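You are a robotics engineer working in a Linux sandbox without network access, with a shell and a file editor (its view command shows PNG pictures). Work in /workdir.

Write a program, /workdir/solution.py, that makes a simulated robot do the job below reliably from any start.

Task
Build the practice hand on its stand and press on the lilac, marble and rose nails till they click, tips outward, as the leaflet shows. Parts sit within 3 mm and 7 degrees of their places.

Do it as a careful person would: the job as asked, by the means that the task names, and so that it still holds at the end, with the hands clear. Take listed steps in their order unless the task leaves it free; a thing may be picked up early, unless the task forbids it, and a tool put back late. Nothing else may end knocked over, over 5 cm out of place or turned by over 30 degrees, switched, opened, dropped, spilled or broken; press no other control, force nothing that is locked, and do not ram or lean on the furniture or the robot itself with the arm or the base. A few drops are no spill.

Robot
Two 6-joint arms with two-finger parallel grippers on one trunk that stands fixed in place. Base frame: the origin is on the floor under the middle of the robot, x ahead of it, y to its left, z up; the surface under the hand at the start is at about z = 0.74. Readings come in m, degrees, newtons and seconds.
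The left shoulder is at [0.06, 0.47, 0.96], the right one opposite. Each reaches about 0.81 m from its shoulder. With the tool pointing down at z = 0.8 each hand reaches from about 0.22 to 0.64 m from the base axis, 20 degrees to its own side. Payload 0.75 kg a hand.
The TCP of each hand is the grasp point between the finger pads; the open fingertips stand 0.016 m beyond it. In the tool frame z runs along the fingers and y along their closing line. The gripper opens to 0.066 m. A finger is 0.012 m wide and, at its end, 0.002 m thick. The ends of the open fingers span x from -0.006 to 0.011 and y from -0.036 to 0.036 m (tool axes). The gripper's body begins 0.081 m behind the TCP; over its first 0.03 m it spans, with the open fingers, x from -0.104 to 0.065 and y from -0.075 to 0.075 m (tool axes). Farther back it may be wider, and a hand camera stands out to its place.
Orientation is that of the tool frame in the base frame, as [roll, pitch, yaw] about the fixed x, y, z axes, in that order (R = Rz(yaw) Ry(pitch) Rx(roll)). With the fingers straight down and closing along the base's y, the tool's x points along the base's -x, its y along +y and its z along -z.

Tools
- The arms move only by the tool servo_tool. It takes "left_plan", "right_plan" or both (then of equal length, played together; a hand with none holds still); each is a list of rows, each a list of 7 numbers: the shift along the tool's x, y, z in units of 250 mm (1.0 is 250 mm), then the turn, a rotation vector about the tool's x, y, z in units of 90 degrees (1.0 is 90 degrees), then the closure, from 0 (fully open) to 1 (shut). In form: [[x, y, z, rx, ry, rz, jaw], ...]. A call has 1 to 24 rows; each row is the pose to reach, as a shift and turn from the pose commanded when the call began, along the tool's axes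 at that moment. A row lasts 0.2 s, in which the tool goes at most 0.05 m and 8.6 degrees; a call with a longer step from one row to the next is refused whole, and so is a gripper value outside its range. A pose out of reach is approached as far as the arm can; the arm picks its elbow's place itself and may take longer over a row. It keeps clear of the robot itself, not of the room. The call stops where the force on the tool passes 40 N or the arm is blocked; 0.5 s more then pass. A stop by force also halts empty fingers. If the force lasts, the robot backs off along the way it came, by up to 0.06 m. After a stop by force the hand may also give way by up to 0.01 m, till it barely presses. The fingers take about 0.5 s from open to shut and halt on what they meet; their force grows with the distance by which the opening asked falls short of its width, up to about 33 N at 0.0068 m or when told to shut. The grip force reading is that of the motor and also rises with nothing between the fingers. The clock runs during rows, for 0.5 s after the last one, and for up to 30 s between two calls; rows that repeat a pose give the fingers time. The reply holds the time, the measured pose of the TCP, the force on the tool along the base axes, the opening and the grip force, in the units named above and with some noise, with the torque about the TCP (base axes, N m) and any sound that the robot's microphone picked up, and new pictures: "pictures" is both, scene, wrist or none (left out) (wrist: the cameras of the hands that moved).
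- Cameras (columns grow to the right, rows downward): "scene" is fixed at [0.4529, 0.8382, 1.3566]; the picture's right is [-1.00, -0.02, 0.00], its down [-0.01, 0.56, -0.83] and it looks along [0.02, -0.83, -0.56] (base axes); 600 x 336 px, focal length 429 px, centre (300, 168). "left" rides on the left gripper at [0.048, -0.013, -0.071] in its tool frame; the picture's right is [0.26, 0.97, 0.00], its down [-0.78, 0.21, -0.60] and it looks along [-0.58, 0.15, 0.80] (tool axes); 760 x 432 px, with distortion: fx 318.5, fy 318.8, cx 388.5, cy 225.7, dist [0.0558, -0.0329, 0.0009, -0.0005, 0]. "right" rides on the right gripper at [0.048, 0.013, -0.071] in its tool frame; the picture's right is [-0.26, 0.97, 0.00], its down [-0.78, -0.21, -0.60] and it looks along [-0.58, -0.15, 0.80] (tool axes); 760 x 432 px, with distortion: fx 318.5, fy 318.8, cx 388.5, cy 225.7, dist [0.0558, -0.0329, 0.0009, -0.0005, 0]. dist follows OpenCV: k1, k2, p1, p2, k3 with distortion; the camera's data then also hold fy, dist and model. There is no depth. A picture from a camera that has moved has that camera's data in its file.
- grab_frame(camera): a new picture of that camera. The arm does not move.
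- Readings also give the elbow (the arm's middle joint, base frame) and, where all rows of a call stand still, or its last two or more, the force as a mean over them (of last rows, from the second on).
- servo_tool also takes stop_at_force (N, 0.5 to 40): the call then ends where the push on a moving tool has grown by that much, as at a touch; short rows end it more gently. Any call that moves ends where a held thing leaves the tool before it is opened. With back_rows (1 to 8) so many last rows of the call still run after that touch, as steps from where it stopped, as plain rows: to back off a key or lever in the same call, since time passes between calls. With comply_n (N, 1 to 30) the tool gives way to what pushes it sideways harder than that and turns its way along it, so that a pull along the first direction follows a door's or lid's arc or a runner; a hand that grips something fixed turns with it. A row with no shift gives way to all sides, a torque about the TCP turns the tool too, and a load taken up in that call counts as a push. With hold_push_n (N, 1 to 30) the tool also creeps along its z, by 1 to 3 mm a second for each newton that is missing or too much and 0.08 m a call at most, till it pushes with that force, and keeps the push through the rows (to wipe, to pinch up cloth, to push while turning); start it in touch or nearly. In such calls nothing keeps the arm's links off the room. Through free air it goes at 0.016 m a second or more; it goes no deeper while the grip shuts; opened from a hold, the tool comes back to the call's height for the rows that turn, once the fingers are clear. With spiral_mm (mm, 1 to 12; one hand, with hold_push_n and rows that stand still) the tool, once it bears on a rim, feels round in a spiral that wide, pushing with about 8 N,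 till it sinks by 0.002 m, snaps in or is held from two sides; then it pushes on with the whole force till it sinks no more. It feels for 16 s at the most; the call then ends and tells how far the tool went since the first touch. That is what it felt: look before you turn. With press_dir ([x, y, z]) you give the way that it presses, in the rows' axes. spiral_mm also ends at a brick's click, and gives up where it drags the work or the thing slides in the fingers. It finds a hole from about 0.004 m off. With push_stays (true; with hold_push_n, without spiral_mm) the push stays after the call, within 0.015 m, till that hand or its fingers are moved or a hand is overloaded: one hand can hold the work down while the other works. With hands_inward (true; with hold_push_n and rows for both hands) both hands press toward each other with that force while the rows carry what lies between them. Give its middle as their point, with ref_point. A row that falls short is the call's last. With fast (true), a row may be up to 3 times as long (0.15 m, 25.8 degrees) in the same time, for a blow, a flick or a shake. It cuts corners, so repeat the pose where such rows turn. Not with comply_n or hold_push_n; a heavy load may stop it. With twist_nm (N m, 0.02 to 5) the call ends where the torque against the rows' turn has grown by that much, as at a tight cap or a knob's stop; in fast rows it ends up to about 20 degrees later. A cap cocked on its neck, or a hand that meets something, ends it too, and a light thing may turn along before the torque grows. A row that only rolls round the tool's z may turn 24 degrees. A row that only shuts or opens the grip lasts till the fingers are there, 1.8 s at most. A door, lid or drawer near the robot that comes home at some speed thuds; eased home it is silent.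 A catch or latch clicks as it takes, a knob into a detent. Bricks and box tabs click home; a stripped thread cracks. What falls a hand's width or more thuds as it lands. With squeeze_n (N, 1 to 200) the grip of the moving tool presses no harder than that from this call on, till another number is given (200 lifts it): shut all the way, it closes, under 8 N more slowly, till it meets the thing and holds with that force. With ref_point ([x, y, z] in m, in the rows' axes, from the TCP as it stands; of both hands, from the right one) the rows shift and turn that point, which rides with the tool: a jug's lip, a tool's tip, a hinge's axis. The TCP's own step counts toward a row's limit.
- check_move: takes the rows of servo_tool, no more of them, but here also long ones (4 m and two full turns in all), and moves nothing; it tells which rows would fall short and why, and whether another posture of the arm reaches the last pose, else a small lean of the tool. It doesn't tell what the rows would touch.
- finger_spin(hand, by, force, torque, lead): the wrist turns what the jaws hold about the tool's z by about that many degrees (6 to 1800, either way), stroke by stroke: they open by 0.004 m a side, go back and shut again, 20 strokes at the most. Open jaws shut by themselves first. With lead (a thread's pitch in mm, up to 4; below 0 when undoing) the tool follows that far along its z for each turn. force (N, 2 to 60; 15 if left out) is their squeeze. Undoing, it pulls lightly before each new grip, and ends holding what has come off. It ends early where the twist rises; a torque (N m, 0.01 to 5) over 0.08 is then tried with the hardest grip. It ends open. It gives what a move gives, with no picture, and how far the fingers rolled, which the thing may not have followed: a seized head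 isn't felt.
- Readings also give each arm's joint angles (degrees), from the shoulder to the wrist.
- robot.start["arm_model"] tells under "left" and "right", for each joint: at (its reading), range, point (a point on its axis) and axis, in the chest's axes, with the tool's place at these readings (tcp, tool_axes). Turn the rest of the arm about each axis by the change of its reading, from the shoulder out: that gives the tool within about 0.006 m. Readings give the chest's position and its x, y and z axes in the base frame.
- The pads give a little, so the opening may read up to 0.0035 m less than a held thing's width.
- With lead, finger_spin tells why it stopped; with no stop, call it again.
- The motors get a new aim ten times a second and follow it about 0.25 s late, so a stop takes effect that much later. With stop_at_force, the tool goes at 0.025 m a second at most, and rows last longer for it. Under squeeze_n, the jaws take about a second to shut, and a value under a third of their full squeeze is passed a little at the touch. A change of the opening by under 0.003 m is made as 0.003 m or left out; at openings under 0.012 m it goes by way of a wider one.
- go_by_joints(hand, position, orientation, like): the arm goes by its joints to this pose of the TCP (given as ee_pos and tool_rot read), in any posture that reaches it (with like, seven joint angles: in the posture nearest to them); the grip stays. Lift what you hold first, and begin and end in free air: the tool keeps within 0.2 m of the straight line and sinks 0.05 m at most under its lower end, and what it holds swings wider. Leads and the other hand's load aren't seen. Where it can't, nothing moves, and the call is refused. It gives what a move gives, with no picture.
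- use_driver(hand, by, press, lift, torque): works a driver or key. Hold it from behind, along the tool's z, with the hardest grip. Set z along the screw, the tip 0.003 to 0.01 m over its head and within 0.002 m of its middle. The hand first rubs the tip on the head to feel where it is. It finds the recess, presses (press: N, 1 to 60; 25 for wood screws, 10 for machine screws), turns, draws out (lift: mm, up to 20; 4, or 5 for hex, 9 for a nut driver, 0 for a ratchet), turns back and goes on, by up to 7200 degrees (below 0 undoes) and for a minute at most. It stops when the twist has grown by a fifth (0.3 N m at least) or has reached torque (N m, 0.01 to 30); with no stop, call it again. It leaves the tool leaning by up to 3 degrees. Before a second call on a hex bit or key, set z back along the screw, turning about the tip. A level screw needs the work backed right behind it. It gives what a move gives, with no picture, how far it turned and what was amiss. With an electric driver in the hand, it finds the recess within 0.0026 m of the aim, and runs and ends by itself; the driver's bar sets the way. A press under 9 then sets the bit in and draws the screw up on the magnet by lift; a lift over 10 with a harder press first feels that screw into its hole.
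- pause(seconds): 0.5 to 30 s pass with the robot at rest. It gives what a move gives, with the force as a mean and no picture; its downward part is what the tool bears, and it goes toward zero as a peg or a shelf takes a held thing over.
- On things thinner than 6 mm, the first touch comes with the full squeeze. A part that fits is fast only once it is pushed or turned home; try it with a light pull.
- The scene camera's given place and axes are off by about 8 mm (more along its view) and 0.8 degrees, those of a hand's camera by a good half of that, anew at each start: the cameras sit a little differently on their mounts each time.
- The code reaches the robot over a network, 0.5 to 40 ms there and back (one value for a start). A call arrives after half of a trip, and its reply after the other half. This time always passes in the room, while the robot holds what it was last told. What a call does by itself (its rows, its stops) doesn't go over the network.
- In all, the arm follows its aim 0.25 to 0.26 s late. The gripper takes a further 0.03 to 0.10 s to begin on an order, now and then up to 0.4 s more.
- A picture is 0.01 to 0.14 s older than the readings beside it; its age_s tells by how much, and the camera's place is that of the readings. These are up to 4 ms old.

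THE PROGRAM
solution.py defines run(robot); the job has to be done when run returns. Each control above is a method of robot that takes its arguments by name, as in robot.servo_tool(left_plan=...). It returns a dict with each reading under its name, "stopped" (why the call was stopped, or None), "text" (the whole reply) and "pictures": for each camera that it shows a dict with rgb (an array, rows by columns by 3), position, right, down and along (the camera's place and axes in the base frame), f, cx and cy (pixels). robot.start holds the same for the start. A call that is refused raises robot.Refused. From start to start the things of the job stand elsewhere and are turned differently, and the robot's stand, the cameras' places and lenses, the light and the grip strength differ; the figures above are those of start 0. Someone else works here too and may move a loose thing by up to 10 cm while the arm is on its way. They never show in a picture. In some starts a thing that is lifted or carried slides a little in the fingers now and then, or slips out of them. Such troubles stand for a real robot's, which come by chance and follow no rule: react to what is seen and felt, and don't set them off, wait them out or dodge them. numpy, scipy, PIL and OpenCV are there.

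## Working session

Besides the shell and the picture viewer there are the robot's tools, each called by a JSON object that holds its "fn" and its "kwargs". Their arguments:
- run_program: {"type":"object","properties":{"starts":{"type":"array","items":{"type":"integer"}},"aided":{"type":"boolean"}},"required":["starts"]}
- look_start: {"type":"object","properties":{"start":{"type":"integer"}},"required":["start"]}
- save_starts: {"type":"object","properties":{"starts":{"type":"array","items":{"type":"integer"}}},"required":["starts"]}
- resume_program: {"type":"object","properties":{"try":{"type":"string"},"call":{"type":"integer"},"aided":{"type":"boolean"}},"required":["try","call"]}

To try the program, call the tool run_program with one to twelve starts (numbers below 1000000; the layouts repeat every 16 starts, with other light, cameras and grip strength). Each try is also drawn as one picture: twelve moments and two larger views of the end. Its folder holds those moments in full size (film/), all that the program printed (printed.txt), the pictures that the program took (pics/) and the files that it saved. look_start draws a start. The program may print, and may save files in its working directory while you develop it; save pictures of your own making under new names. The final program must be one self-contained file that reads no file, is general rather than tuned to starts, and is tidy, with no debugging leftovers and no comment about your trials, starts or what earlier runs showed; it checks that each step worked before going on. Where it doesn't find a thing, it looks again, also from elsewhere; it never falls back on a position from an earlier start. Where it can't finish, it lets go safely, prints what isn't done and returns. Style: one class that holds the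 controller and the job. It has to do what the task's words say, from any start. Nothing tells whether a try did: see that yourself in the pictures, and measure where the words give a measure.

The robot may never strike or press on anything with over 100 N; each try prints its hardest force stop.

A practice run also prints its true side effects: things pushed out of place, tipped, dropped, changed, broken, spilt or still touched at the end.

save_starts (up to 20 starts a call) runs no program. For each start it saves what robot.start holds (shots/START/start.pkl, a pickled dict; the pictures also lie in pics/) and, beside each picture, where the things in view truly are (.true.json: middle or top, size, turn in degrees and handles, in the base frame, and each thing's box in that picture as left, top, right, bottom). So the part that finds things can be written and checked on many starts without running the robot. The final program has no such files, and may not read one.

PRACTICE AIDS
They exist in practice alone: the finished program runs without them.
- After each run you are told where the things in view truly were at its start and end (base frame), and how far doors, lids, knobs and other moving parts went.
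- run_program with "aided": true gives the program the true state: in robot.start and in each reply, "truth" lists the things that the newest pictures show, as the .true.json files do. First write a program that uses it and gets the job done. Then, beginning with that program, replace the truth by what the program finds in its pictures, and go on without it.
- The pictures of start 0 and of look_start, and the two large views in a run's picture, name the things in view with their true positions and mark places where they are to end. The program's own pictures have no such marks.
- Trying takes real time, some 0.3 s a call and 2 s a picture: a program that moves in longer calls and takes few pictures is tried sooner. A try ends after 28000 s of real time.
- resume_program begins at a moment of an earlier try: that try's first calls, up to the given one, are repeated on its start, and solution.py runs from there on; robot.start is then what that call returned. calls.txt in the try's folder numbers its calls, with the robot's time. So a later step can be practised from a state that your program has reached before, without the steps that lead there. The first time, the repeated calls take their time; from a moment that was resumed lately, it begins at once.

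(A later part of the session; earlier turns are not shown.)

```bash
cd /workdir && cat src/h_job.py src/z_run.py; cat devrun.py dv.py lg.py
```

```text
    # ------------------------------------------------------------ the job

    def work(self):
        return list(self.steps.values())[1:]

    def survey(self):
        """Looks over the table from several sides with each hand, which also calibrates the arms."""
        views = []
        for arm in self.arms:
            self.calibrate_camera(self.view_of(arm, self.robot.start['pictures'][arm.name]))
        self.park(self.left)
        for tour, arm in enumerate((self.right, self.left, self.right)):
            if tour == 2 and len(self.known()) >= len(self.things) - 1:
                break
            for x, y, distance, yaw, pitch in SURVEY:
                self.set_jaws(arm, 66 if yaw else 20)
                turn = spin('z', yaw * arm.side) @ spin('y', -pitch) @ DOWN
                self.travel(arm, self.aim_camera(arm, turn, (x, y * arm.side, TABLE), distance))
                views.append(self.snap(arm))
                self.calibrate_camera(views[-1])
                self.observe(views[-1])
                self.discover(views[-1])
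            self.park(arm)
        for thing in self.known()[::-1]:
            if thing is not self.stand:
                self.rest(thing)
        self.map_table(views)

    def find(self, kind):
        """The loose things of a kind; looks for a lost one where it was last, and if none is known all over the table."""
        def found():
            return [thing for thing in self.known() if thing.kind is kind and not any(step.thing is thing and step.done for step in self.work())]

        def lost():
            return [thing.last for thing in self.things if thing.kind is kind and thing.T is None and thing.last is not None]

        places = list(product((0.33, 0.46, 0.58), (0.04, -0.12, -0.26, -0.4, 0.2, 0.36)))
        for last in lost():
            places.sort(key=lambda place: norm(place - last[:2]))
            for distance, yaw in (0.26, 0), (0.22, 80), (0.22, -60):
                if lost():
                    self.inspect(last, distance, yaw)
        for yaw, place in product((10, 80), places):
            if not found():
                self.inspect(place, 0.26, yaw)
        if not found():
            raise LookupError(f'no {kind.name} is to be seen')
        return found()

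    def place_stand(self):
        """Pulls the stand nearer by its key if the work on it would be hard to reach."""
        self.find(STAND)
        move = self.best_stand_shift()
        if move.any():
            T = self.where(self.stand)
            costs = sum(self.strains(self.stand, STAND.grips, at) for at in (T, pose(move) @ T)) + [grip.cost for grip in STAND.grips]
            plan = self.cheapest(costs, STAND.grips)
            if np.isfinite(plan.cost):
                self.grasp(self.stand, plan)
                self.move(plan.arm, pose(move * (1 + 0.005 / norm(move))) @ self.tool(plan.arm), 5)
                self.let_go(plan.arm)
                self.declare(self.stand, pose([*self.stand.T[:2, 3], TABLE]) @ spin('z', heading(self.stand.T)), FLAT / 2)
                self.review(plan.arm)

    def misfit(self, step, thing):
        """A part's shift (mm) and turn (degrees) from its seat."""
        return to_twist(inv(self.seat_of(step)) @ self.where(thing)) / spread(1, 1)

    def engaged(self, step, thing):
        """Whether a finger has its peg in its socket, or a nail lies on its finger."""
        off = self.misfit(step, thing)
        if step.kind.group == 'nail':
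            return norm(off[:2]) < 8 and off[2] < 3
        return step.kind.group == 'finger' and -step.fit.depth + 2 < off[1] < 5 and norm(off[[0, 2]]) < 5 and norm(off[3:]) < 15

    def fetch(self, step):
        """Takes the part for a step in a grip that can fit it, by way of a free spot if need be."""
        for _ in range(4):
            for thing in self.find(step.kind):
                if step.kind.group == 'nail' and thing.T is not None and thing.last is not None:
                    self.examine(thing)
            things = self.find(step.kind)
            things = [thing for thing in things if self.engaged(step, thing)] or things
            thing, plan = min(((thing, self.plan(step, thing)) for thing in things), key=lambda option: option[1].cost)
            if np.isinf(plan.cost):
                self.lose(thing)
                raise Setback(f'the {thing.kind.name} cannot be gripped as it lies')
            low = self.lies_flat(thing)
            self.grasp(thing, plan)
            if low:
                self.draw_out(plan.arm)
            if plan.then:
                self.pass_over(thing, plan)
                return plan.then.arm
            if plan.put is None:
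                return plan.arm
            self.put_down(plan.arm, plan.put)
        raise Setback(f'the {step.kind.name} does not come to lie as it should')

    def station(self, step, arm, offset):
        """The tool pose that has the held part this far (mm) from its seat."""
        return self.seat_of(step) @ shift(*offset) @ inv(arm.load.T)

    def align(self, step, arm, offset, across, along, tries):
        """Brings the engaging point of the held part to a station, to so many millimetres across and along its way."""
        return self.settle(arm, self.station(step, arm, offset), apply(arm.load.T, np.array(step.fit.point) * MM),
                           np.where(step.fit.out, along, across), self.seat_of(step)[:3, :3], tries)

    def watch(self, arm, play=0.0):
        """Looks at the held part and the stand, which may have slid by so many millimetres."""
        self.loosen(self.stand, spread((play, play, 0), (0, 0, play / 2)))
        self.look(arm)
        if not any(thing.seen for thing in (self.stand, *self.family(self.stand))):
            raise Setback('the stand is not where it was')
        if arm.load.seen is False and arm.load.shown > 0.27:
            raise Setback(f'the {arm.load.kind.name} is not in the jaws as it was')

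    def present(self, step, arm):
        """Carries the held part to the last station before its seat."""
        self.rise(arm, 15)
        self.look(arm)
        if np.isinf(self.strain(arm, self.station(step, arm, step.fit.way[1]), arm.width, self.obstacles(arm.load))):
            self.set_aside(arm, step)
            raise Setback(f'the {step.kind.name} cannot be fitted as it lies in the jaws')
        for finger in self.family(self.stand):
            if finger.kind.group == 'finger':
                self.loosen(finger, FINGER_PLAY, shift(y=8))
        seen = False
        for go, offset, play in zip((self.travel, self.move), step.fit.way, (1, 0)):
            go(arm, self.station(step, arm, offset))
            self.watch(arm, play)
            seen = seen or step.on.thing.seen
        if step.kind.group == 'nail' and not seen:
            raise Setback(f'the {step.on.name} is not where it was')

    def gap(self, step, thing):
        """How far (mm) a part still has to go along its way."""
        off = self.misfit(step, thing)
        return (off[:3] + np.cross(off[3:] * DEG, step.fit.point)) @ step.fit.out

    def enter(self, step, arm):
        """Feels the held part into the mouth of its seat."""
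        out, depth = step.fit.out, step.fit.depth
        for a, b in ((0, 0), (0, 0), (0, 1), (1, 0)) if step.failures % 2 == 0 else ((0, 0), (0, 0), (0, -1), (-1, 0)):
            aside = 1.1 * np.array([a, b * abs(out[2]), b * abs(out[1])])
            aside[2] += self.align(step, arm, out * (depth + 2) + aside, 0.5, 1, 10) * (1 - out[2])
            self.move(arm, self.station(step, arm, out * (depth - 2.5) + aside), 3)
            self.align(step, arm, out * (depth - 2.5) + aside, 0.6, 2, 3)
            self.move(arm, self.station(step, arm, out * (depth - 8)), 3)
            self.watch(arm, 2.5)
            if self.gap(step, arm.load) < depth - 4.2:
                return
            self.move(arm, self.station(step, arm, out * (depth + 2)), 3)
            self.watch(arm, 0.5)
        self.move(arm, self.station(step, arm, step.fit.way[1]))
        raise Setback(f'the {step.name} did not go in')

    def slide_in(self, step, arm):
        """Slides the held cradle bar, palm or finger into its seat."""
        if not self.engaged(step, arm.load):
            self.present(step, arm)
            self.enter(step, arm)
        for _ in range(3):
            self.move(arm, self.station(step, arm, -step.fit.out), 3)
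            if step.kind is CRADLE:
                self.bear_down(arm, self.station(step, arm, (0, 0, 0)), 10)
                self.relax(arm)
            self.watch(arm, 1.5)
            if self.gap(step, arm.load) < 1:
                break
        self.let_go(arm, step.on.thing)
        self.loosen(step.thing, spread(1, 2))

    def lay_on(self, step, arm):
        """Lays the held nail on its finger; it is let go only right over the middle, as it would glance off elsewhere."""
        nail, finger = arm.load, step.on.thing
        if self.engaged(step, nail):
            self.rise(arm, 7)
            self.watch(arm, 0.7)
        else:
            self.present(step, arm)
        for round_ in range(6):
            self.align(step, arm, NAIL_RELEASE, np.array([0.45, 0.75, 0]), 1, 8)
            self.loosen(finger, FINGER_PLAY / 2, shift(y=8))
            self.watch(arm)
            off = self.misfit(step, nail) - np.r_[NAIL_RELEASE, 0, 0, 0]
            if (finger.seen or round_ > 1) and np.all(np.abs(off) < np.array([0.6, 0.85, 1.4, 4, 4, 2.5]) * (1 + round_ / 12)):
                break
        else:
            raise Setback(f'the {step.name} does not come to hang over its finger')
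        self.let_go(arm, finger, 15)
        flat = shift(*nail.T[:2, 3] / MM, step.seat[2, 3] / MM + NAIL_PROUD) @ spin('z', heading(nail.T))
        self.declare(nail, flat, spread((1, 1, 0.3), (1, 1, 5)), finger)

    def hold_palm(self, arm, palm, hold):
        """Holds the palm down, as a push on a fingertip would lever it off its key."""
        self.set_jaws(arm, 66)
        self.travel(arm, above(self.where(palm) @ hold, 30))
        self.look(arm)
        self.set_jaws(arm, 0)
        goal = self.where(palm) @ hold
        self.move(arm, above(goal, 3), 5)
        self.settle(arm, above(goal, 1), TIP[:3, 3], (2, 2, 1.5), tries=4)
        self.bear_down(arm, goal, 26)

    def press_on(self, step):
        """Presses on the laid nail with shut jaws till it clicks."""
        nail, plan = step.thing, self.plan_press(step.thing)
        if np.isinf(plan.cost):
            raise Setback(f'the {step.name} cannot be pressed as the stand is placed')
        arm, helper = plan.arm, self.other(plan.arm)
        self.shunned[arm.name, id(plan.press)] += 1
        if norm(to_twist(inv(self.tool(arm)) @ plan.tool) / spread(30, 8)) > 1:
            self.park(helper)
            self.travel(arm, above(plan.tool, 18))
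            self.look(arm)
        self.hold_palm(helper, nail.parent.parent, plan.hold.T)
        self.set_jaws(arm, 0)
        self.move(arm, above(self.pressing_pose(nail, plan.tool), 6))
        self.loosen(self.stand, spread((0.7, 0.7, 0), (0, 0, 0.3)))
        self.look(arm)
        if abs(self.misfit(step, nail)[5]) > 6:
            raise Setback(f'the {step.name} lies askew')
        goal = self.pressing_pose(nail, plan.tool)
        self.settle(arm, above(goal, 1), lowest_corner(goal), (0.7, 0.9, 1), self.where(nail)[:3, :3])
        self.move(arm, above(goal, -2), 3)
        self.bear_down(arm, goal, 36, lambda: self.clicks)
        if self.clicks:
            step.done, nail.T = True, nail.T @ shift(z=-NAIL_PROUD)
        for hand in arm, helper:
            self.rise(hand, 25)
            self.set_jaws(hand, 66)
        self.park(helper)
        if not self.clicks:
            if step.failures % 2:
                nail.last = self.middle(nail)
                self.undo(step)
            raise Setback(f'the {step.name} did not click')

    def sits(self, step):
        """Whether a part was seen in its seat, as far as the last look showed it."""
        off = self.misfit(step, step.thing)
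        return step.thing.seen is not False and norm(off[:3]) < 2.5 and norm(off[3:]) < 5

    def install(self, step):
        """Fits a part and makes sure that it sits; a nail that already lies in its place is only pressed on."""
        self.clicks = 0
        if not (step.thing and step.thing.parent is step.on.thing and step.thing.seen and self.sits(step)):
            self.undo(step)
            arm = next((arm for arm in self.arms if arm.load), None)
            if arm is None and not any(later.done for later in self.work()[1:]):
                self.place_stand()
            arm = arm or self.fetch(step)
            step.thing = arm.load
            if step.kind.group == 'nail':
                self.lay_on(step, arm)
            else:
                self.slide_in(step, arm)
            self.loosen(self.stand, spread((1, 1, 0), (0, 0, 0.5)))
            self.look_at_seat(arm, step)
            if not self.sits(step):
                self.review(arm)
                if not self.sits(step):
                    raise Setback(f'the {step.name} does not sit in its place')
        if step.kind.group == 'nail':
            self.press_on(step)
        step.done = True
        self.trust_seat(step)

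    def trust_seat(self, step):
        """Takes in that a part in its seat has little play."""
        A, noise = np.zeros((6, len(self.doubt))), np.diag(step.fit.play ** 2)
        A[:, step.thing.slots] = np.eye(6)
        self.correct(A, inv(noise), solve(noise, to_twist(inv(step.thing.T) @ step.seat)), 0)

    def undo(self, step):
        """Takes a part as loose again."""
        thing, step.thing, step.done = step.thing, None, False
        if thing and thing.parent is step.on.thing:
            self.hand_over(thing, None)
            if thing.seen is False:
                self.lose(thing)

    def review(self, arm=None, yaw=45):
        """Looks at the stand and all that is on it from farther away."""
        if self.stand.T is not None:
            self.loosen(self.stand, FLAT / 3)
            for thing in self.family(self.stand):
                self.loosen(thing, spread(0.7, 1))
            self.inspect(apply(self.where(self.stand), (0, -0.03, 0)), 0.24, yaw, arm)
            if not any(thing.seen for thing in (self.stand, *self.family(self.stand))):
                self.lose(self.stand)
        self.find(STAND)

    def audit(self, arm=None, yaw=45):
        """Reviews the work; a fitted part that three looks from different sides miss has left its seat."""
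        missed = [step for step in self.work() if step.done]
        for turn in (0, -50, 45):
            if missed or not turn:
                self.review(arm, yaw + turn)
                missed = [step for step in missed if not step.thing.seen and (turn or step.thing.seen is False and step.thing.shown > 0.4)]
        for step in missed[::-1]:
            if not (step.kind.group == 'nail' and any(step.on is other for other in missed)):
                self.undo(step)

    def recover(self, step):
        """Gets both hands clear after a setback; keeps a part in the jaws only for a second try."""
        if step.on and step.kind.group == 'nail' and self.clicks:
            step.done = True
        for arm in sorted(self.arms, key=lambda arm: apply(self.tool(arm), TIP[:3, 3])[0]):
            self.relax(arm)
            if arm.load is self.stand:
                self.let_go(arm)
            elif arm.load and self.engaged(step, arm.load):
                self.let_go(arm)
            elif apply(self.tool(arm), TIP[:3, 3])[2] < TABLE + 0.075:
                self.rise(arm, 30)
        for arm in self.arms:
            if arm.load and (arm.load.seen is False or step.failures % 3 == 0):
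                self.park(self.other(arm))
                self.set_aside(arm, step)
        self.audit()

    def next_step(self):
        return next((step for step in self.work() if not step.done), None)

    def attempt(self, step, action):
        """Tries something till it works or another step has become due, up to a limit."""
        due, troubled = self.next_step(), False
        self.shunned.clear()
        while step.failures < 12:
            try:
                if troubled:
                    self.recover(step)
                if self.next_step() is due:
                    action()
                return
            except Setback as trouble:
                print(f'{step.name}: {trouble}')
                step.failures += 1
                troubled = True
        raise LookupError(f'the {step.name} could not be put in place')

    def check(self):
        """Looks the finished hand over with each camera; a finger that has crept out has to be fitted again."""
        fingers = [step for step in self.work() if step.kind.group == 'finger']
        for step in fingers:
            self.loosen(step.thing, spread((0.3, 2.5, 0.3), 0.5))
        for arm in self.arms:
            self.audit(arm, 20)
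        for step in fingers:
            if step.done and step.on.done and (not self.sits(step) or self.gap(step, step.thing) > 2):
                self.undo(step)

    def build(self):
        for _ in range(3):
            while step := self.next_step():
                self.attempt(step, lambda: self.install(step))
            self.attempt(self.steps['stand'], self.check)
            if not self.next_step():
                break

    def withdraw(self, arm):
        """Lays down what a hand still holds and takes it clear of the work."""
        for _ in range(3):
            try:
                self.relax(arm)
                if arm.load:
                    self.set_aside(arm)
                return self.park(arm)
            except Setback as trouble:
                print(trouble)

    def run(self):
        try:
            self.attempt(self.steps['stand'], self.survey)
            self.build()
        except LookupError as trouble:
            print(trouble)
        finally:
            for arm in self.arms:
                self.withdraw(arm)
        missing = [step.name for step in self.work() if not step.done]
        print('Not done: ' + ', '.join(missing) if missing else 'The hand is built and all five nails have clicked.')
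def run(robot):
    HandBuilder(robot).run()
import sys; sys.path.insert(0,'/workdir')
from dv import *
def run(robot):
    watch(HandBuilder(Tap(robot))).run()
"""Dev helpers on top of job.py"""
import os;os.environ.setdefault('OPENBLAS_NUM_THREADS','1')
import sys,pickle,time,glob,json,re
sys.path.insert(0,'/workdir')
from job import *
import job
np.set_printoptions(precision=1,suppress=True,linewidth=170)
MD=np.array([1000]*3+[57.3]*3)
NAMES={'stand':'hand stand','cradle bar':'purple cradle bar','palm':'practice palm','long finger':'long practice finger','medium finger':'medium practice finger','short finger':'short practice finger','thumb':'practice thumb'}
def truth_of(s):
    T={}
    for f in glob.glob(f'/workdir/shots/{s%16}/pics/*.true.json'):
        for t in json.load(open(f))['things']: T[t['name']+str(t['centre'])]=t
    return list(T.values())
def compare(b,truth):
    o=[]
    for t in b.things:
        if t.T is None: o.append(t.kind.name+' LOST');continue
        T=b.where(t);c=apply(T,t.kind.body.centre);c_=[x for x in truth if x['name']==NAMES.get(t.kind.name,t.kind.name)]
        if not c_: continue
        x=min(c_,key=lambda x:norm(c-x['centre']));d=(c-x['centre'])*1e3;per=180 if t.kind.group=='board' else 360
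        o.append('%s %.0f,%.0f,%.0f|%.0f|t%.0f/%d'%(t.kind.name[:6],*d,(heading(T)-x['yaw']+per/2)%per-per/2,np.degrees(np.arccos(T[2,2])),x['tilt']))
    return '  '.join(o)
def overlay(b,view,sc=1,crop=None,gap=2.5,tag=''):
    cam=b.trace_camera(view.arm)[0];scene=b.scene(cam,b.known())
    im=np.clip(view.rgb,0,255).astype(np.uint8);x0,y0,x1,y1=crop or (0,0,760,432)
    im=cv2.warpAffine(im,np.array([[1/sc,0,x0+.5/sc-.5],[0,1/sc,y0+.5/sc-.5]]),(int((x1-x0)*sc),int((y1-y0)*sc)),flags=cv2.INTER_CUBIC|cv2.WARP_INVERSE_MAP)
    jaws=b.jaws_in(cam,JAWS,[view.arm])
    for k,(body,T) in enumerate(scene[4:]+jaws):
        n=len(scene)-4;r=outline(view,body,T,scene if k<n else jaws,gap/min(sc,1.5)*1.3)
        col=(0,255,255) if k>=n else (0,255,0) if getattr(b.known()[k],'seen',None) is not False else (255,0,0)
        for q in np.round((r.pixels-[x0,y0]+.5)*sc-.5).astype(int):
            if 0<=q[0]<im.shape[1] and 0<=q[1]<im.shape[0]: im[q[1]:q[1]+1+(sc>2),q[0]:q[0]+1+(sc>2)]=col
    im=np.ascontiguousarray(im[::-1,::-1]);cv2.putText(im,tag,(3,12),0,.45,(255,255,0),1,cv2.LINE_AA);return im
def grid(ims,n,fn='/workdir/v/a.png'):
    ims=list(ims)
    while len(ims)%n: ims.append(np.zeros_like(ims[0]))
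    cv2.imwrite(fn,np.vstack([np.hstack(ims[i:i+n]) for i in range(0,len(ims),n)])[...,::-1])
def hits(b): return ' '.join('%s:%.2f/%.1f'%(t.kind.name[:4],t.hit,t.shown) for t in b.known() if getattr(t,'seen',None) is not None)
class Tap:
    """Counts calls, keeps pictures."""
    def __init__(s,robot,n=0): s.r=robot;s.start=robot.start;s.Refused=robot.Refused;s.n=n;s.say=print
    def __getattr__(s,name):
        f=getattr(s.r,name)
        def g(**k):
            s.n+=1;r=f(**k);extra=[l for l in r['text'].split('\n') if not re.match(r'(t:|(left|right)_[a-z_ ]+:|(left|right) joints allow|chest|truth|picture|stops so far: \d+, the hardest at \d+ N$|taken)',l)]
            if extra: getattr(s,'say')('   >>',' | '.join(extra)[:200])
            return r
        return g
import io,traceback
SHARED=list({id(k):k for k in KINDS}.values())+list(FITS.values())
class Pk(pickle.Pickler):
    def persistent_id(s,o): return next((i for i,k in enumerate(SHARED) if k is o),None) if isinstance(o,Bag) else None
class Un(pickle.Unpickler):
    def persistent_load(s,i): return SHARED[i] if i<len(SHARED) else None
def dump(b):
    f=io.BytesIO();Pk(f).dump({k:v for k,v in b.__dict__.items() if k not in('robot','reply') and not callable(v)});return f.getvalue()
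def undump(s,robot=None):
    b=HandBuilder.__new__(HandBuilder);b.__dict__.update(Un(io.BytesIO(s)).load());b.robot=robot;b.__dict__.setdefault('shunned',Counter())
    for name,kind,on,seat in STEPS: b.steps[name].seat=seat
    return b
def save(b,name,quiet=False):
    pickle.dump((b.robot.n,dump(b)),open(name+'.ck','wb'))
    if not quiet: print('checkpoint',name,b.robot.n)
def load(robot,path):
    n,s=pickle.load(open(glob.glob('/workdir/runs/'+path.replace('/','*/')+'.ck')[0],'rb'));b=undump(s,Tap(robot,n));b.reply=robot.start;return watch(b)
def watch(b):
    """Saves the state before each picture, for replay, and logs the main moves."""
    snap=b.snap
    def snap2(arm):
        v=snap(arm);v.n=b.robot.n;p=dict(b.reply['pictures'][arm.name]);p['rgb']=cv2.imencode('.png',p['rgb'])[1];pickle.dump((dump(b),arm.name,p,b.reply.get('truth')),open('s%04d.pkl'%v.n,'wb'));return v
    b.snap=snap2;log=open('log.txt','w');t0=time.time()
    def say(*a): print('%4d %4.0fs'%(b.robot.n,time.time()-t0),*a,file=log,flush=True)
    b.say=b.robot.say=say
    send=b.send;calls=open('forces.pkl','wb')
    def send2(arm,aims,**k):
        a0,q0=arm.aim,arm.q
        try: return send(arm,aims,**k)
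        finally:
            r=b.reply;pickle.dump(dict(n=b.robot.n,arm=arm.name,a0=a0,q0=q0,aims=aims,q=arm.q,f=r[arm.name+'_ft_force'],t=r[arm.name+'_torque'],w=arm.width,tool=b.tool(arm),stopped=r['stopped'],who=[f.name for f in traceback.extract_stack() if f.filename.endswith('job.py')]),calls);calls.flush()
    b.send=send2
    def wrap(name,before=None,after=None):
        f=getattr(b,name)
        def g(*a,**k):
            if before: before(*a,**k)
            try: r=f(*a,**k)
            except Setback as e:
                if not hasattr(e,'told'): e.told=1;say('  !! in',name,e)
                raise
            if after: after(r,*a,**k)
            return r
        setattr(b,name,g)
    def mis():
        st=getattr(b,'now',None);t=st and next((a.load for a in b.arms if a.load),st.thing)
        return ' | off %s'%b.misfit(b.steps[st.name],t) if t and t.T is not None and b.stand.T is not None and st.on and t.kind is st.kind and norm(b.misfit(st,t)[:3])<60 else ''
    def start(st):
        if not st.failures: save(b,st.name.replace(' ','_'),True)
        b.now=st;say('== '+st.name,'failures',st.failures)
    wrap('install',start,lambda r,st:say('== DONE',st.name,b.misfit(st,st.thing)))
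    wrap('look',after=lambda r,arm:say('  look',arm.name[0],hits(b),mis()))
    wrap('grasp',lambda t,p:say('grasp',t.kind.name,p.arm.name,'cost %.0f'%getattr(p,'cost',0),'lean %.0f'%np.degrees(np.arccos(-(b.where(t)@p.hold)[2,2])),'at',b.where(t)[:3,3]*1e3,'relay' if getattr(p,'put',None) is not None else ''),lambda r,t,p:say('  width',p.arm.width,tw(p.hold@t.T)))
    wrap('put_down',lambda a,T:say('put_down',(T@TIP)[:3,3]*1e3))
    wrap('align',after=lambda r,*a:say('  aligned',mis()))
    wrap('press',after=lambda r,arm,g,p,f:say('  press',arm.name[0],(apply(b.tool(arm),p)-apply(g,p))*1e3,np.array(b.reply[arm.name+'_ft_force'])))
    for n in('recover','review','hold_palm','let_go','set_aside','present','press_on','pass_over'): wrap(n,lambda *a,n=n,**k:say(n))
    wrap('slide_in',lambda st,a:st.failures or save(b,st.name.replace(' ','_')+'_held',True));wrap('lay_on',lambda st,a:st.failures or save(b,st.name.replace(' ','_')+'_held',True))
    wrap('check',lambda:say('== check'),lambda r:[say('   ',st.name,st.done and b.misfit(st,st.thing)) for st in b.work()]);wrap('fetch');wrap('best_stand_shift',after=lambda r:say('shift',r*1e3))
    wrap('survey',after=lambda r:(save(b,'survey',True),say('edge %.3f'%b.table_edge,compare(b,truth_of(int(os.getcwd().split('start')[1]))))))
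    return b
import os
def replay(path):
    s,h,p,tr=pickle.load(open(path,'rb'));b=undump(s);arm=getattr(b,h)
    if p['rgb'].ndim<3: p['rgb']=cv2.imdecode(p['rgb'],1)
    v=develop(p,arm.tint);v.arm=arm;v.truth=tr;return b,v
def tw(T): return to_twist(T)*MD
def sd(b,A): return np.sqrt(np.diag(A@b.doubt@A.T))*MD
def get(b,kind,k=0): return [t for t in b.things if t.kind is kind][k]
def forces(run):
    f=open(glob.glob('/workdir/runs/'+run+'*')[0]+'/forces.pkl','rb');o=[]
    while True:
        try: o.append(Bag(**pickle.load(f)))
        except Exception: return o
def from_picture(robot,run,n):
    """State at a picture of an earlier run."""
    s,h,p,tr=pickle.load(open(glob.glob('/workdir/runs/%s*'%run)[0]+'/s%04d.pkl'%n,'rb'));b=undump(s,Tap(robot,n));b.reply=robot.start;return watch(b)
def told(b,*names):
    tr=b.reply.get('truth') or []
    return ' '.join('%s %s y%.0f t%.0f;'%(t['name'][:6],np.array(t['centre'])*1e3,t['yaw'],t['tilt']) for t in tr if any(n in t['name'] for n in names))
_undump=undump
def undump(s,robot=None):
    b=_undump(s,robot)
    if 'fixtures' not in b.__dict__: b.fixtures=[(x,np.eye(4)) for x in b.boards]
    return b
import sys,glob,re
# lg.py RUN [start] [from] [to] : brief log;  'all' shows looks in full
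a=[x for x in sys.argv[1:] if x not in('all','mid')];full='all' in sys.argv;mid='mid' in sys.argv
for d in sorted(glob.glob('/workdir/runs/%s*'%a[0])):
    print('#####',d.split('/')[-1]);lo,hi=(int(a[1]),int(a[2])) if len(a)>2 else (0,99999)
    last=None
    for l in open(d+'/log.txt'):
        l=l.rstrip()
        try: n=int(l[:4])
        except: continue
        if not lo<=n<=hi: continue
        if 'out of reach, appr' in l:
            if last is not None and n-last<45: last=n;continue
            last=n;l=l[:11]+'>> '+l.split('>>')[1].split()[0]+' '+l.split('(row')[1][:80]
        if full: print(l[:260])
        elif mid:
            if '  press ' not in l: print(re.sub(r'look (.) .*?( \| off|$)',r'look \1\2',l)[:150])
        elif re.search(r'!!|>>|shift|set_aside|SLIDE|NUDGE|pass_over',l) and 'heard: snap' not in l: print(l[:130])
    if len(a)<3:
        L=open(d+'/log.txt').read().splitlines();print(L[-1][:60]);print(open(d+'/printed.txt').read().splitlines()[-1][:150])
```

```bash
cd /workdir && cat an88.py; cat src/b2_pictures.py | sed -n 1,270p
```

```text
from dv import *
from multiprocessing import Pool
FK=[LONG,MEDIUM,SHORT,THUMB]
def one(f):
    try: b,v=replay(f)
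    except Exception: return []
    if v.arm.load or not v.truth: return []
    b.observe(v);cam=b.trace_camera(v.arm)[0];o=[]
    for t in b.known():
        if t.kind.group!='finger' or t.parent is not None or not t.seen or t.shown<.8 or b.where(t)[2,2]<.8: continue
        x=min([x for x in v.truth if 'practice' in x['name'] and 'palm' not in x['name']],key=lambda x:norm(b.middle(t)-x['centre']),default=None)
        if not x or norm(b.middle(t)-x['centre'])>.03: continue
        k=[NAMES[q.name] for q in FK].index(x['name']);eye=(inv(b.where(t))@cam)[:3,3]-t.kind.body.centre
        tr=[b.try_pose(v,t,q,t.T@pose(t.kind.body.centre-q.body.centre),q.doubt/2) for q in FK]
        o.append((f[5:16],int(f[-8:-4]),k,[q is t.kind for q in FK].index(True),norm(eye)*1e3,np.degrees(np.arcsin(abs(eye[1])/norm(eye))),min(r.shown for r in tr),np.array([r.score for r in tr])))
    return o
if __name__=='__main__':
    F=[f for r in sys.argv[1:] for f in sorted(glob.glob('runs/%s*/s0*.pkl'%r)) if int(f[-8:-4])<40]
    t0=time.time();R=sum(Pool(2).map(one,F,4),[]);pickle.dump(R,open('fk.pkl','wb'));print(len(R),time.time()-t0)
    np.set_printoptions(precision=2)
    m=lambda r:r[7][r[2]]-np.delete(r[7],r[2]).max()
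    for lab,c in (('near steep',lambda r:r[4]<300 and r[5]<30),('near slant',lambda r:r[4]<300 and r[5]>=30),('far steep',lambda r:r[4]>=300 and r[5]<30),('far slant',lambda r:r[4]>=300 and r[5]>=30)):
        s=np.array([m(r) for r in R if c(r) and r[6]>.9]);print(lab,len(s),np.percentile(s,[0,2,10,50,90]))
    for r in R:
        if m(r)<0 or r[2]!=r[3]: print(r[:4],'%.0f %.0f %.1f'%r[4:7],r[7])
# ---------------------------------------------------------------- pictures

SHAPE_ERROR = 0.15 * MM


def project(view, points):
    """Pixels of points given in the camera frame; points out of sight fall far outside."""
    z = np.maximum(points[..., 2], 1e-4)
    x, y = points[..., 0] / z, points[..., 1] / z
    near = x * x + y * y < 2.5
    r = np.minimum(x * x + y * y, 2.5)
    k1, k2, p1, p2 = view.dist[:4]
    gain = 1 + k1 * r + k2 * r * r
    u = x * gain + near * (2 * p1 * x * y + p2 * (r + 2 * x * x))
    v = y * gain + near * (2 * p2 * x * y + p1 * (r + 2 * y * y))
    return np.stack([u, v], -1) * view.focal + view.centre


def sample(image, pixels):
    pixels = np.clip(pixels, -99, 9999).astype(np.float32)
    return cv2.remap(image, pixels[..., 0], pixels[..., 1], cv2.INTER_LINEAR, borderMode=cv2.BORDER_REPLICATE)


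def in_frame(view, pixels, margin=3):
    return np.all((pixels > margin) & (pixels < np.array(view.rgb.shape[1::-1]) - 1 - margin), axis=-1)


def colours(rgb):
    """Logarithmic brightness, red against green and blue against green."""
    log = np.log(cv2.GaussianBlur(rgb.astype(np.float32), (0, 0), 1.0) + 8)
    return log.mean(2), log[..., 0] - log[..., 1], log[..., 2] - log[..., 1]


def camera_tint(rgb):
    """The camera's colour cast, judged by the wooden table top."""
    light, u, v = colours(rgb)
    wood = (u - v > 0.25) & (u + v < 0.05) & (light > 4.3) & (rgb.max(2) < 245)
    if wood.mean() < 0.03:
        return 0.0, 0.0
    return np.clip([np.median(u[wood]) - 0.19, np.median(v[wood]) + 0.235], -0.08, 0.08).tolist()


def develop(picture, tint):
    """A picture with its lens data and, for each tone, a map of where it shows."""
    light, u, v = colours(picture['rgb'])
    u, v = u - tint[0], v - tint[1]
    rgb = cv2.GaussianBlur(picture['rgb'].astype(np.float32), (0, 0), 0.7)
    warm = expit((0.07 - v + u) / 0.025)
    glare = np.clip((rgb[..., 0] - 246) / 6, 0, 1)
    skin = expit((u + 1.05 * v - 0.02) / 0.02) * expit((u - 0.14) / 0.02) * expit(-v / 0.03) * expit((light - 3.7) / 0.12)
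    maps = {
        # where red is overexposed, skin looks like wood
        SKIN: np.maximum(skin, 0.45 * glare * expit((-0.1 - v) / 0.02)),
        WHITE: expit((v + 0.10) / 0.025) * expit((0.15 - u) / 0.025) * warm * expit((light - 4.45) / 0.12),
        BOARD: expit((v - u - 0.07) / 0.03) * expit((0.03 - u) / 0.02),
        PURPLE: expit((u + v - 0.26) / 0.06) * expit((v - 0.5 * u - 0.02) / 0.04) * expit((u - 0.06) / 0.03),
        ROSE: expit((u + v - 0.42) / 0.06) * expit((0.5 * u - v) / 0.04),
        PALE: np.clip((0.35 - np.hypot(1.4 * u, v)) / 0.2, 0, 1) * warm * expit((light - 4.0) / 0.15),
        WOOD: np.maximum(np.abs(u - 0.19) < 0.07, glare) * (np.abs(v + 0.235) < 0.11) * (light > 4.3),
    }
    # in tinted shade, a tone still stands out from its surroundings in some grade, where it is plausible at all
    grades = {SKIN: (u, skin), WHITE: (np.clip(v, -0.3, 0.02) * warm, expit((v + 0.17) / 0.02) * expit((light - 4.6) / 0.1))}
    return Bag(rgb=rgb, maps=maps, grades=grades, glare=glare,
               focal=np.array([picture['f'], picture.get('fy', picture['f'])]),
               centre=np.array([picture['cx'], picture['cy']]), dist=np.asarray(picture.get('dist', np.zeros(5))))


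def outline(view, body, T, scene, gap=3.0):
    """Visible outline points of a body at T in the camera frame, and how a twist of it moves them in the picture."""
    eye = inv(T)[:3, 3]
    facing = np.einsum('efk,ek->ef', body.normals, eye - body.edges[:, 0]) > 0
    rim = (facing[:, 0] != facing[:, 1]) & (body.tones[body.owner] != HIDDEN)
    ends, owner = body.edges[rim], body.owner[rim]
    seen = apply(T, ends)
    length = norm(np.diff(seen[..., :2] / np.maximum(seen[..., 2:], 0.03), axis=1)[:, 0], axis=1) * view.focal[0]
    total = np.r_[0, np.cumsum(np.minimum(length, 1500))]
    at = np.arange(gap / 2, total[-1], gap)
    e = np.searchsorted(total, at, side='right') - 1
    along = ends[e, 1] - ends[e, 0]
    points = ends[e, 0] + along * ((at - total[e]) / np.diff(total)[e])[:, None]
    out = np.cross(along, points - eye)
    out *= (np.sign(np.sum(out * (points - body.middles[owner[e]]), 1)) / norm(out, axis=1))[:, None]
    rays, tone = apply(T, points + 0.25 * MM * out), body.tones[owner[e]]
    pixels = project(view, apply(T, points))
    keep = np.isinf(first_met([(body, T)], rays)[0])
    whole = max(keep.sum(), 1)
    depth, behind = first_met(scene, rays)
    blends = (behind == tone) | (behind == HIDDEN) | (tone == PALE) & np.isin(behind, (WHITE, GREY))
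    keep = in_frame(view, pixels) & (rays[:, 2] > 0.02) & ~blends & ((depth - 1) * norm(rays, axis=1) > -1.5 * MM)
    points, along, rays, pixels, tone = (a[keep] for a in (points, along, rays, pixels, tone))
    moves = np.stack([project(view, apply(T, points + 1e-6 * axis)) - pixels for axis in np.eye(3)], 2) / 1e-6
    tangent = np.einsum('nik,nk->ni', moves, along)
    normal = tangent[:, ::-1] * [1, -1] / np.maximum(norm(tangent, axis=1), 1e-9)[:, None]
    normal *= np.sign(np.sum(normal * (project(view, rays) - pixels), 1))[:, None]
    moves = np.concatenate([moves, np.cross(points[:, None], moves)], 2)
    return Bag(points=points, pixels=pixels, normal=normal, tone=tone, shown=len(points) / whole,
               moves=moves, J=np.einsum('nik,ni->nk', moves, normal))


def shape_noise(rim):
    """How a model's errors and a picture's blur shift neighbouring outline points alike (square pixels)."""
    scale = norm(rim.J[:, :3], axis=1) * SHAPE_ERROR
    return np.outer(scale, scale) * np.exp(-0.5 * cdist(rim.points, rim.points, 'sqeuclidean') / 0.012 ** 2) + 0.25 ** 2


def find_edges(view, rim, reach):
    """For each outline point the edges met along its normal: offsets in pixels and how well each fits its tone."""
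    steps = np.arange(-reach - 4, reach + 5)
    line = rim.pixels[:, None] + steps[None, :, None] * rim.normal[:, None]
    side = rim.normal[:, None, ::-1] * [1.3, -1.3]
    rgb = (sample(view.rgb, line - side) + sample(view.rgb, line) + sample(view.rgb, line + side)) / 3
    n = len(steps)

    def window(a, start):
        return sum(a[:, 4 + k:n - 4 + k] for k in range(start, start + 3)) / 3

    def sides(image, rows):
        values = sample(image, line[rows])
        return (window(values, -4) + window(values, -3)) / 2, (window(values, 1) + window(values, 2)) / 2

    fit, unclear = np.zeros((2, len(line), n - 8))
    light = np.log(rgb.mean(2) + 8)
    darker = window(light, 1) - window(light, -3)
    for tone in np.unique(rim.tone):
        rows = rim.tone == tone
        if tone in view.maps:
            (inside, outside), glare = sides(view.maps[tone], rows), sides(view.glare, rows)
            fit[rows] = np.clip(1.4 * (inside - outside), 0, 1) ** 2
            if tone != WHITE:
                unclear[rows] = np.maximum(inside, glare[0]) * np.maximum(glare[0], glare[1] * outside / 0.45).clip(0, 1)
            if tone in view.grades:
                grade, plausible = (sides(image, rows) for image in view.grades[tone])
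                fit[rows] = np.maximum(fit[rows], plausible[0] * np.clip((grade[0] - grade[1]) / 0.16, 0, 1) ** 2)
        elif tone == DARK:
            fit[rows] = np.clip(darker[rows] / 0.5, 0, 1) ** 2 * expit((window(light[rows], 1) - 4.25) / 0.06)
        else:
            fit[rows] = np.clip(darker[rows] / 0.15, 0, 1) ** 2
    change = rgb[:, 2:] - rgb[:, :-2]
    hue = np.outer(rim.tone == SKIN, (4, -8, 4)) + np.outer(rim.tone == PALE, (3, 0, -3))
    slope = np.hypot(norm(change, axis=2), np.einsum('nsk,nk->ns', change, hue))
    before, peak, after = slope[:, 2:-4], slope[:, 3:-3], slope[:, 4:-2]
    offset = steps[4:-4] + np.clip(0.5 * (before - after) / np.minimum(before - 2 * peak + after, -1e-6), -0.5, 0.5)
    strongest = cv2.dilate(peak, np.ones((1, 7), np.uint8))
    fit = np.maximum(fit, 0.6 * unclear * np.clip((peak - 4) / 10, 0, 1))
    fit *= (peak >= before) & (peak > after) & in_frame(view, line[:, 4:-4], 2)
    return offset, fit * (peak / np.maximum(strongest, 1e-6)) ** 2 * peak / (peak + 8)


def nearest_edge(offset, fit, expected, width):
    """The offset of the edge near where it is expected, and a weight from 0 to 1 for there being one."""
    weight = fit * np.exp(-0.5 * ((offset - expected[:, None]) / width) ** 2)
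    total = weight.sum(1)
    return (weight * offset).sum(1) / np.maximum(total, 1e-9), total / (total + 0.12)


def search(view, bodies, covers, doubt):
    """Samples twists of the bodies widely for those at which their outlines best enclose their tones."""
    rims = [outline(view, body, T, bodies + covers, 6) for body, T in bodies]
    variances, axes = np.linalg.eigh(doubt)
    root = axes * np.sqrt(np.maximum(variances, 0))
    moves = np.vstack([rim.moves @ root[6 * k:6 * k + 6] for k, rim in enumerate(rims)])
    main = np.linalg.eigh(np.einsum('nik,nil->kl', moves, moves))[1][:, -6:]
    pixels, normal, tones = (np.concatenate([getattr(rim, name) for rim in rims]) for name in ('pixels', 'normal', 'tone'))
    maps = {tone: cv2.GaussianBlur(view.maps[tone], (0, 0), 2) for tone in set(tones) & set(view.maps)}
    if not maps:
        return np.zeros((len(bodies), 6))
    dice = np.random.default_rng(0)
    draws = dice.normal(0, 1.5, (4000, 6))
    for _ in range(5):
        at = pixels + np.einsum('nik,dk->dni', moves @ main, draws, optimize=True)
        contrast = sum((sample(member, (at - 4 * normal)[:, tones == tone]) - sample(member, (at + 4 * normal)[:, tones == tone])).sum(1)
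                       for tone, member in maps.items())
        best = draws[np.argsort(0.003 * np.sum(draws ** 2, 1) - contrast / len(tones))[:30]]
        draws = np.vstack([best, dice.choice(best, 800) + dice.multivariate_normal(np.zeros(6), 0.25 * np.cov(best.T), 800)])
    return (root @ main @ best[0]).reshape(-1, 6)


def align(view, bodies, covers, doubt, widely=False):
    """Fits (body, pose) pairs, whose twists have the joint covariance doubt, to the edges in a picture."""
    count = len(bodies)
    twists, reach = (search(view, bodies, covers, doubt), np.full(count, 10)) if widely else (np.zeros((count, 6)), None)
    for _ in range(6):
        placed = [(body, T @ from_twist(twist)) for (body, T), twist in zip(bodies, twists)]
        rims = [outline(view, body, T, placed + covers) for body, T in placed]
        if reach is None:
            blocks = [doubt[6 * k:6 * k + 6, 6 * k:6 * k + 6] for k in range(count)]
            reach = np.array([np.sqrt(np.max(np.sum(rim.J @ block * rim.J, 1), initial=0)) for rim, block in zip(rims, blocks)])
            reach = np.clip(2 * reach + 2, 5, 40)
        edges = [find_edges(view, rim, int(far)) if len(rim.J) else None for rim, far in zip(rims, reach)]
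        start, noises = twists.copy(), [shape_noise(rim) for rim in rims]
        for share in (0.5, 0.35, 0.25, 0.18):
            H, pull, hits = np.zeros((6 * count, 6 * count)), np.zeros((count, 6)), np.zeros(count)
            for k, rim in enumerate(rims):
                if edges[k]:
                    width = max(reach[k] * share, 0.9)
                    offset, weight = nearest_edge(*edges[k], rim.J @ (twists[k] - start[k]), width)
                    weighted = solve(noises[k] + np.diag((1.5 * width) ** 2 / (weight + 1e-6)), rim.J).T
                    H[6 * k:6 * k + 6, 6 * k:6 * k + 6] = weighted @ rim.J
                    pull[k], hits[k] = weighted @ (offset + rim.J @ start[k]), weight.mean()
            twists = (doubt @ solve(np.eye(6 * count) + H @ doubt, pull.ravel())).reshape(-1, 6)
        if reach.max() <= 4:
            break
        reach = np.maximum(reach * 0.5, 4)
    score = np.average(hits, weights=[len(rim.J) ** 0.5 + 1e-6 for rim in rims])
    return Bag(twists=twists, H=H, pull=pull.ravel(), hits=hits, rims=rims, score=score)


def stencil(body, tone, yaw, grid, cells):
    """A body seen from above on a grid: +1 where it has the tone, and as much below 0 in a band around that."""
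    mask = np.zeros((2 * cells + 1,) * 2, np.uint8)
    for corners in (c for c, own in zip(body.corners, body.tones) if own == tone):
        hull = cv2.convexHull((apply(spin('z', yaw), corners - body.centre)[:, :2] / grid + cells).astype(np.float32))
        cv2.fillConvexPoly(mask, np.round(hull * 8).astype(np.int32), 1, shift=3)
    mask = cv2.erode(mask, np.ones((2, 2), np.uint8)) if mask.sum() > 60 else mask
    band = cv2.dilate(mask, np.ones((9, 9), np.uint8)) - cv2.dilate(mask, np.ones((3, 3), np.uint8))
    return (mask / mask.sum() - band / band.sum()).astype(np.float32)


def candidates(view, camera, scene, kind, most, leaflet):
    """Poses on the table at which a picture looks like a thing of this kind, leaving out what the scene explains."""
    body, grid = kind.body, kind.grid * MM
    height = TABLE + kind.lies[0] * MM
    xs, ys = np.arange(0.2, 0.78, grid), np.arange(-0.52, 0.52, grid)
    rays = apply(inv(camera), np.stack(np.broadcast_arrays(xs[None], ys[:, None], height + body.centre[2]), -1))
    pixels = project(view, rays)
    free = in_frame(view, pixels) & (norm(rays, axis=2) < 0.5)
    if leaflet is not None:
        free &= (xs[None] < leaflet[0] + 0.03) | (np.abs(ys[:, None] - leaflet[1]) > 0.26)
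    depth, met = first_met(scene, rays[free])
    free[free] = depth > 0.995
    layers = [(tone, share, ((sample(view.maps[tone], pixels) - 0.5) * free).astype(np.float32)) for tone, share in kind.tones]
    rows, columns = np.nonzero(cv2.blur(layers[0][2], (5, 5)) > 0.25)
    if not len(rows):
        return []
    cells = int(body.radius / grid) + 5
    y0, x0 = max(rows.min() - cells, 0), max(columns.min() - cells, 0)
    window = np.s_[y0:rows.max() + cells, x0:columns.max() + cells]
    yaws = np.arange(0, 360, kind.yaw_step)
    scores = np.array([sum(share * cv2.filter2D(layer[window], -1, stencil(body, tone, yaw, grid, cells),
                                                borderType=cv2.BORDER_CONSTANT) for tone, share, layer in layers) for yaw in yaws])
    best, found = scores.max(0), []
    while len(found) < most and best.max() > kind.likeness:
        row, column = np.unravel_index(best.argmax(), best.shape)
        T = pose((xs[x0 + column], ys[y0 + row], height)) @ spin('z', yaws[scores[:, row, column].argmax()])
        found.append(T @ pose(-body.centre * (1, 1, 0)))
        cv2.circle(best, (int(column), int(row)), int(0.7 * body.radius / grid), 0, -1)
    return found


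def nail_shading(view, T):
    """How much darker than its middle line a nail's darker flank is; its flat underside is evenly lit."""
    y = np.linspace(-6, 10, 40)
    x = np.outer((0, 0.3, -0.3, 0.85, -0.85), np.interp(y, (-6, 1, 10), (6.2, 7.3, 7.25)))
    pixels = project(view, apply(T, np.stack(np.broadcast_arrays(x, y, 0), -1) * MM))
    light = np.percentile(np.log(sample(view.rgb, pixels) + 8).mean(2), 90, axis=1)
    return light[:3].max() - light[3:].min()


def floor_votes(view, camera, scene, floor):
    """Where on a grid a picture shows the table top ending towards the robot, and where a board (+) or none (-)."""
    rays = apply(inv(camera), floor)
    pixels = project(view, rays)
    free = in_frame(view, pixels)
    free[free] = np.isinf(first_met(scene, rays[free])[0])
    log = np.log(sample(view.rgb, pixels) + 8)
    ends = np.roll(sample(view.maps[WOOD], pixels), -1, 0) * (norm(log - np.roll(log, 2, 0), axis=2) > 0.2)
    return np.array([ends * cv2.erode(free.astype(np.uint8), np.ones((7, 5), np.uint8)), free * (sample(view.maps[BOARD], pixels) - 0.3)])
```

```bash
cd /workdir && cat src/b1_shapes.py | sed -n 60,130p; python3 lg.py 066 | cut -c1-110 | awk '{k=$0; sub(/^ *[0-9]+ +[0-9]+s/,"",k); if(k!=p) print; p=k}' | head -120
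```

```text
def palm_shape():
    rim = np.array([(-26.45, 65.85), (27.65, 65.33), (27.16, 48.7), (29.16, 35.3), (47.25, 9.5), (55, -8.7),
                    (40.06, -27.9), (41.95, -55.8), (22.3, -63.3), (0, -66.07), (-21.3, -63.3), (-41.6, -55.5),
                    (-43.36, -27.7), (-41.4, -0.6), (-35.7, 20.15), (-28.4, 35.4), (-26.2, 49.2)])
    pieces = [0, 1, 2, 16], [16, 2, 3, 15], [3, *range(6, 16)], [3, 4, 5, 6, 13]
    return shape(*[(np.vstack([prism(rim[k] * 0.88, 0), prism(rim[k], 4.2, 19.45), prism(rim[k] * 0.86, 24.1)]), SKIN)
                   for k in pieces])


def ring(y, half_width, bottom, top):
    """A cross-section between an ellipse and a rectangle."""
    angles = (np.arange(16) + 0.5) * np.pi / 8
    radius = 1.012 * (np.abs(np.cos(angles)) ** 2.8 + np.abs(np.sin(angles)) ** 2.8) ** (-1 / 2.8)
    return np.c_[half_width * radius * np.cos(angles), np.full(16, y), (top + bottom + (top - bottom) * radius * np.sin(angles)) / 2]


def finger_shape(length, half_width, half_height):
    """A finger along -y from the shoulder of its peg, nail bed up."""
    widths = *(half_width + np.array([0.5, 0, 0.5, -0.2])), 7.55
    tops = *(half_height + np.array([0.2, -0.4, 0.37])), 7.9, 7.0
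    body = [ring(y, width, 0.15 - half_height, top) for y, width, top in zip(np.linspace(0, 19.8 - length, 5), widths, tops)]
    bed = [ring(y - length, *section) for y, *section in ((21, 7.2, -7.8, 3.5), (9, 6.9, -7.1, 3.55), (3.5, 5.7, -4.4, 3.7), (0, 1.8, 1.1, 3.4))]
    return shape(*[(np.vstack(rings), SKIN) for rings in (body[:2], body[1:4], body[3:], bed)],
                 (peg(0, 0, 4.6, 4.6, 0, 17.5, 1.9, 2.9)[:, [0, 2, 1]], PALE))


def nail_shape(tone):
    """A nail with its tip at -y."""
    sections = (13.45, 3.9, 3.8), (12, 6.4, 4.5), (10, 7.25, 4.9), (1, 7.3, 5.3), (-6, 6.2, 4.5), (-10, 4.4, 3.6), (-13.45, 1.05, 1.8)
    arch = (1, 0), (0.98, 0.3), (0.85, 0.68), (0.45, 0.97)
    return shape(([(side * across * width, y, up * top) for y, width, top in sections for across, up in arch for side in (1, -1)], tone))


def jaw_shape(side, tone, margin):
    """A jaw with its inner face at y = 0."""
    blade = np.array([(8, 0, 16), (-1.9, 0, 16), (8, 1.75, 16), (-1.9, 1.75, 16),
                      (19, 5.6, -42), (19.7, 26.8, -42), (-22.6, 5.6, -42), (-22.6, 13, -42)])
    blade += margin * np.array([(1, -1, 1), (-1, -1, 1), (1, 1, 1), (-1, 1, 1), (1, -1, 0), (1, 1, 0), (-1, -1, 0), (-1, 1, 0)])
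    root = [(15.5 + 13 * np.cos(a * DEG), y, 13 * np.sin(a * DEG) - 51.3) for a in range(-40, 101, 20) for y in (4.5, 33)]
    root += [(-22, 4.5, -40), (-33, 5, -68), (-33, 33, -68)]
    return shape((blade * (1, side, 1), tone), (np.array(root) * (1, side, 1), HIDDEN))


JAWS = {side: jaw_shape(side, DARK, 0) for side in (1, -1)}
JAW_COVERS = {side: jaw_shape(side, HIDDEN, 0.6) for side in (1, -1)}


def cast(body, origin, rays):
    """Depth (in ray lengths) and tone of the first solid that each ray meets."""
    depth, tone = np.full(len(rays), np.inf), np.full(len(rays), -1)
    near = np.flatnonzero(norm(np.cross(rays, body.centre - origin), axis=1) < body.radius * norm(rays, axis=1))
    if len(near):
        slope = rays[near].astype(np.float32) @ body.planes[:, :3].T.astype(np.float32)
        slope[slope == 0] = 1e-12
        t = (-(body.planes[:, :3] @ origin + body.planes[:, 3])).astype(np.float32) / slope
        enter = np.maximum.reduceat(np.where(slope < 0, t, -np.inf), body.first, axis=1)
        leave = np.minimum.reduceat(np.where(slope > 0, t, np.inf), body.first, axis=1)
        enter[(enter > leave) | (leave < 0)] = np.inf
        depth[near], tone[near] = enter.min(1), body.tones[enter.argmin(1)]
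    return depth, tone


def first_met(scene, rays):
    """Depth and tone of what rays from the camera meet in a scene of (body, pose in the camera frame)."""
    depth, tone = np.full(len(rays), np.inf), np.full(len(rays), -1)
    for body, T in scene:
        back = inv(T)
        t, met = cast(body, back[:3, 3], rays @ back[:3, :3].T)
        tone = np.where(t < depth, met, tone)
        depth = np.minimum(t, depth)
    return depth, tone
##### 066_start80
  29  142s shift [0. 0. 0.]
 223  562s   !! in grasp the short finger is not where it was
 585 1369s   !! in grasp the jaws did not close on the lilac nail as they should
 705 1597s   !! in install the thumb nail does not sit in its place
 857 1911s     thumb nail [ 0.1  1.2  0.7 -1.1 -0.2  2.5]
The hand is built and all five nails have clicked.
##### 066_start81
  29  142s shift [0. 0. 0.]
  43  163s    >> stopped in row 7 (left hand): the held thing left the tool; the commanded pose is now the mea
  43  163s   !! in present the cradle bar slipped out
  47  171s shift [0. 0. 0.]
 360  843s   !! in install the little finger does not sit in its place
 846 1832s     thumb nail [-0.5 -0.1  1.2  0.7  0.5  3.3]
The hand is built and all five nails have clicked.
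##### 066_start82
  29  170s shift [-45.  20.   0.]
  34  186s   !! in grasp the stand is not where it was
  38  195s shift [-105.    0.    0.]
  98  315s shift [0. 0. 0.]
 131  413s   !! in grasp the long finger is not where it was
 159  489s pass_over
 790 1827s   !! in press the right hand was stopped
 854 1940s     thumb nail [-0.2 -0.5  0.7 -2.1 -1.3  1.2]
The hand is built and all five nails have clicked.
##### 066_start83
  30  148s shift [0. 0. 0.]
 625 1416s    >> stopped in row 4 (left hand): the held thing left the tool; the commanded pose is now the mea
 631 1428s   !! in install the little nail does not sit in its place
 824 1850s     thumb nail [ 0.4 -0.4  0.1  0.  -0.5 -0.7]
The hand is built and all five nails have clicked.
##### 066_start84
  29  182s shift [-30.  10.   0.]
  65  259s   !! in present the stand is not where it was
 117  386s   !! in slide_in the cradle bar did not go in
 171  509s set_aside
 184  543s shift [0. 0. 0.]
 323  909s   !! in install the middle finger does not sit in its place
 398 1244s    >> heard: thud, thud, thud
 417 1294s   look r medi:0.60/1.0 medi:0.73/1.0 shor:0.85/1.
Not done: cradle bar, middle finger, index finger, ring finger, little finger, thumb, middle nail, ring nail, 
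##### 066_start85
  30  165s shift [0. 0. 0.]
 408 1088s >> right  15: the arm would meet the robot's body; short by 0.009 m and 0.0 degrees)
 424 1099s   !! in grasp the right hand does not get to its place
 468 1189s   !! in install the ring nail does not sit in its place
 739 1734s   !! in install the thumb nail does not sit in its place
 888 2044s     thumb nail [ 0.3  0.3  0.6 -0.5 -1.1  0.1]
The hand is built and all five nails have clicked.
##### 066_start86
  29  138s shift [-30.  20.   0.]
  90  245s shift [0. 0. 0.]
 648 1455s   !! in install the thumb nail does not sit in its place
 734 1649s   !! in fetch the rose nail cannot be gripped as it lies
1594 3724s   !! in fetch the rose nail cannot be gripped as 
Not done: thumb nail
##### 066_start87
  30  171s shift [0. 0. 0.]
  34  190s   !! in grasp the cradle bar is not where it was
  37  202s shift [0. 0. 0.]
 772 1799s     thumb nail [ 0.6 -0.4  0.6 -0.4 -0.4  2.5]
The hand is built and all five nails have clicked.
##### 066_start88
  29  171s shift [0. 0. 0.]
 469 1244s   !! in grasp the marble nail is not where it was
 675 1654s   !! in grasp the jaws did not close on the lilac nail as they should
 909 2149s     thumb nail [-2.9 -2.1  0.3 -2.7  1.1 -1.1]
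Not done: middle finger, thumb
##### 066_start89
  30  139s shift [-45.  20.   0.]
  89  245s shift [0. 0. 0.]
 766 1724s     thumb nail [ 0.3 -0.8  0.5 -0.5  0.6  1.1]
The hand is built and all five nails have clicked.
##### 066_start92
  29  140s shift [-150.  -35.    0.]
  94  266s shift [ 0. 10.  0.]
 700 1632s     thumb nail [-0.3 -0.5  0.2  0.7  0.2 -0.6]
The hand is built and all five nails have clicked.
##### 066_start95
  56  265s shift [0. 0. 0.]
 259  829s   look l stan:0.71/0.3 palm:0.81/0.8 medi:0.63/0.
Not done: middle finger, index finger, ring finger, little finger, thumb, middle nail, ring nail, index nail, 
```

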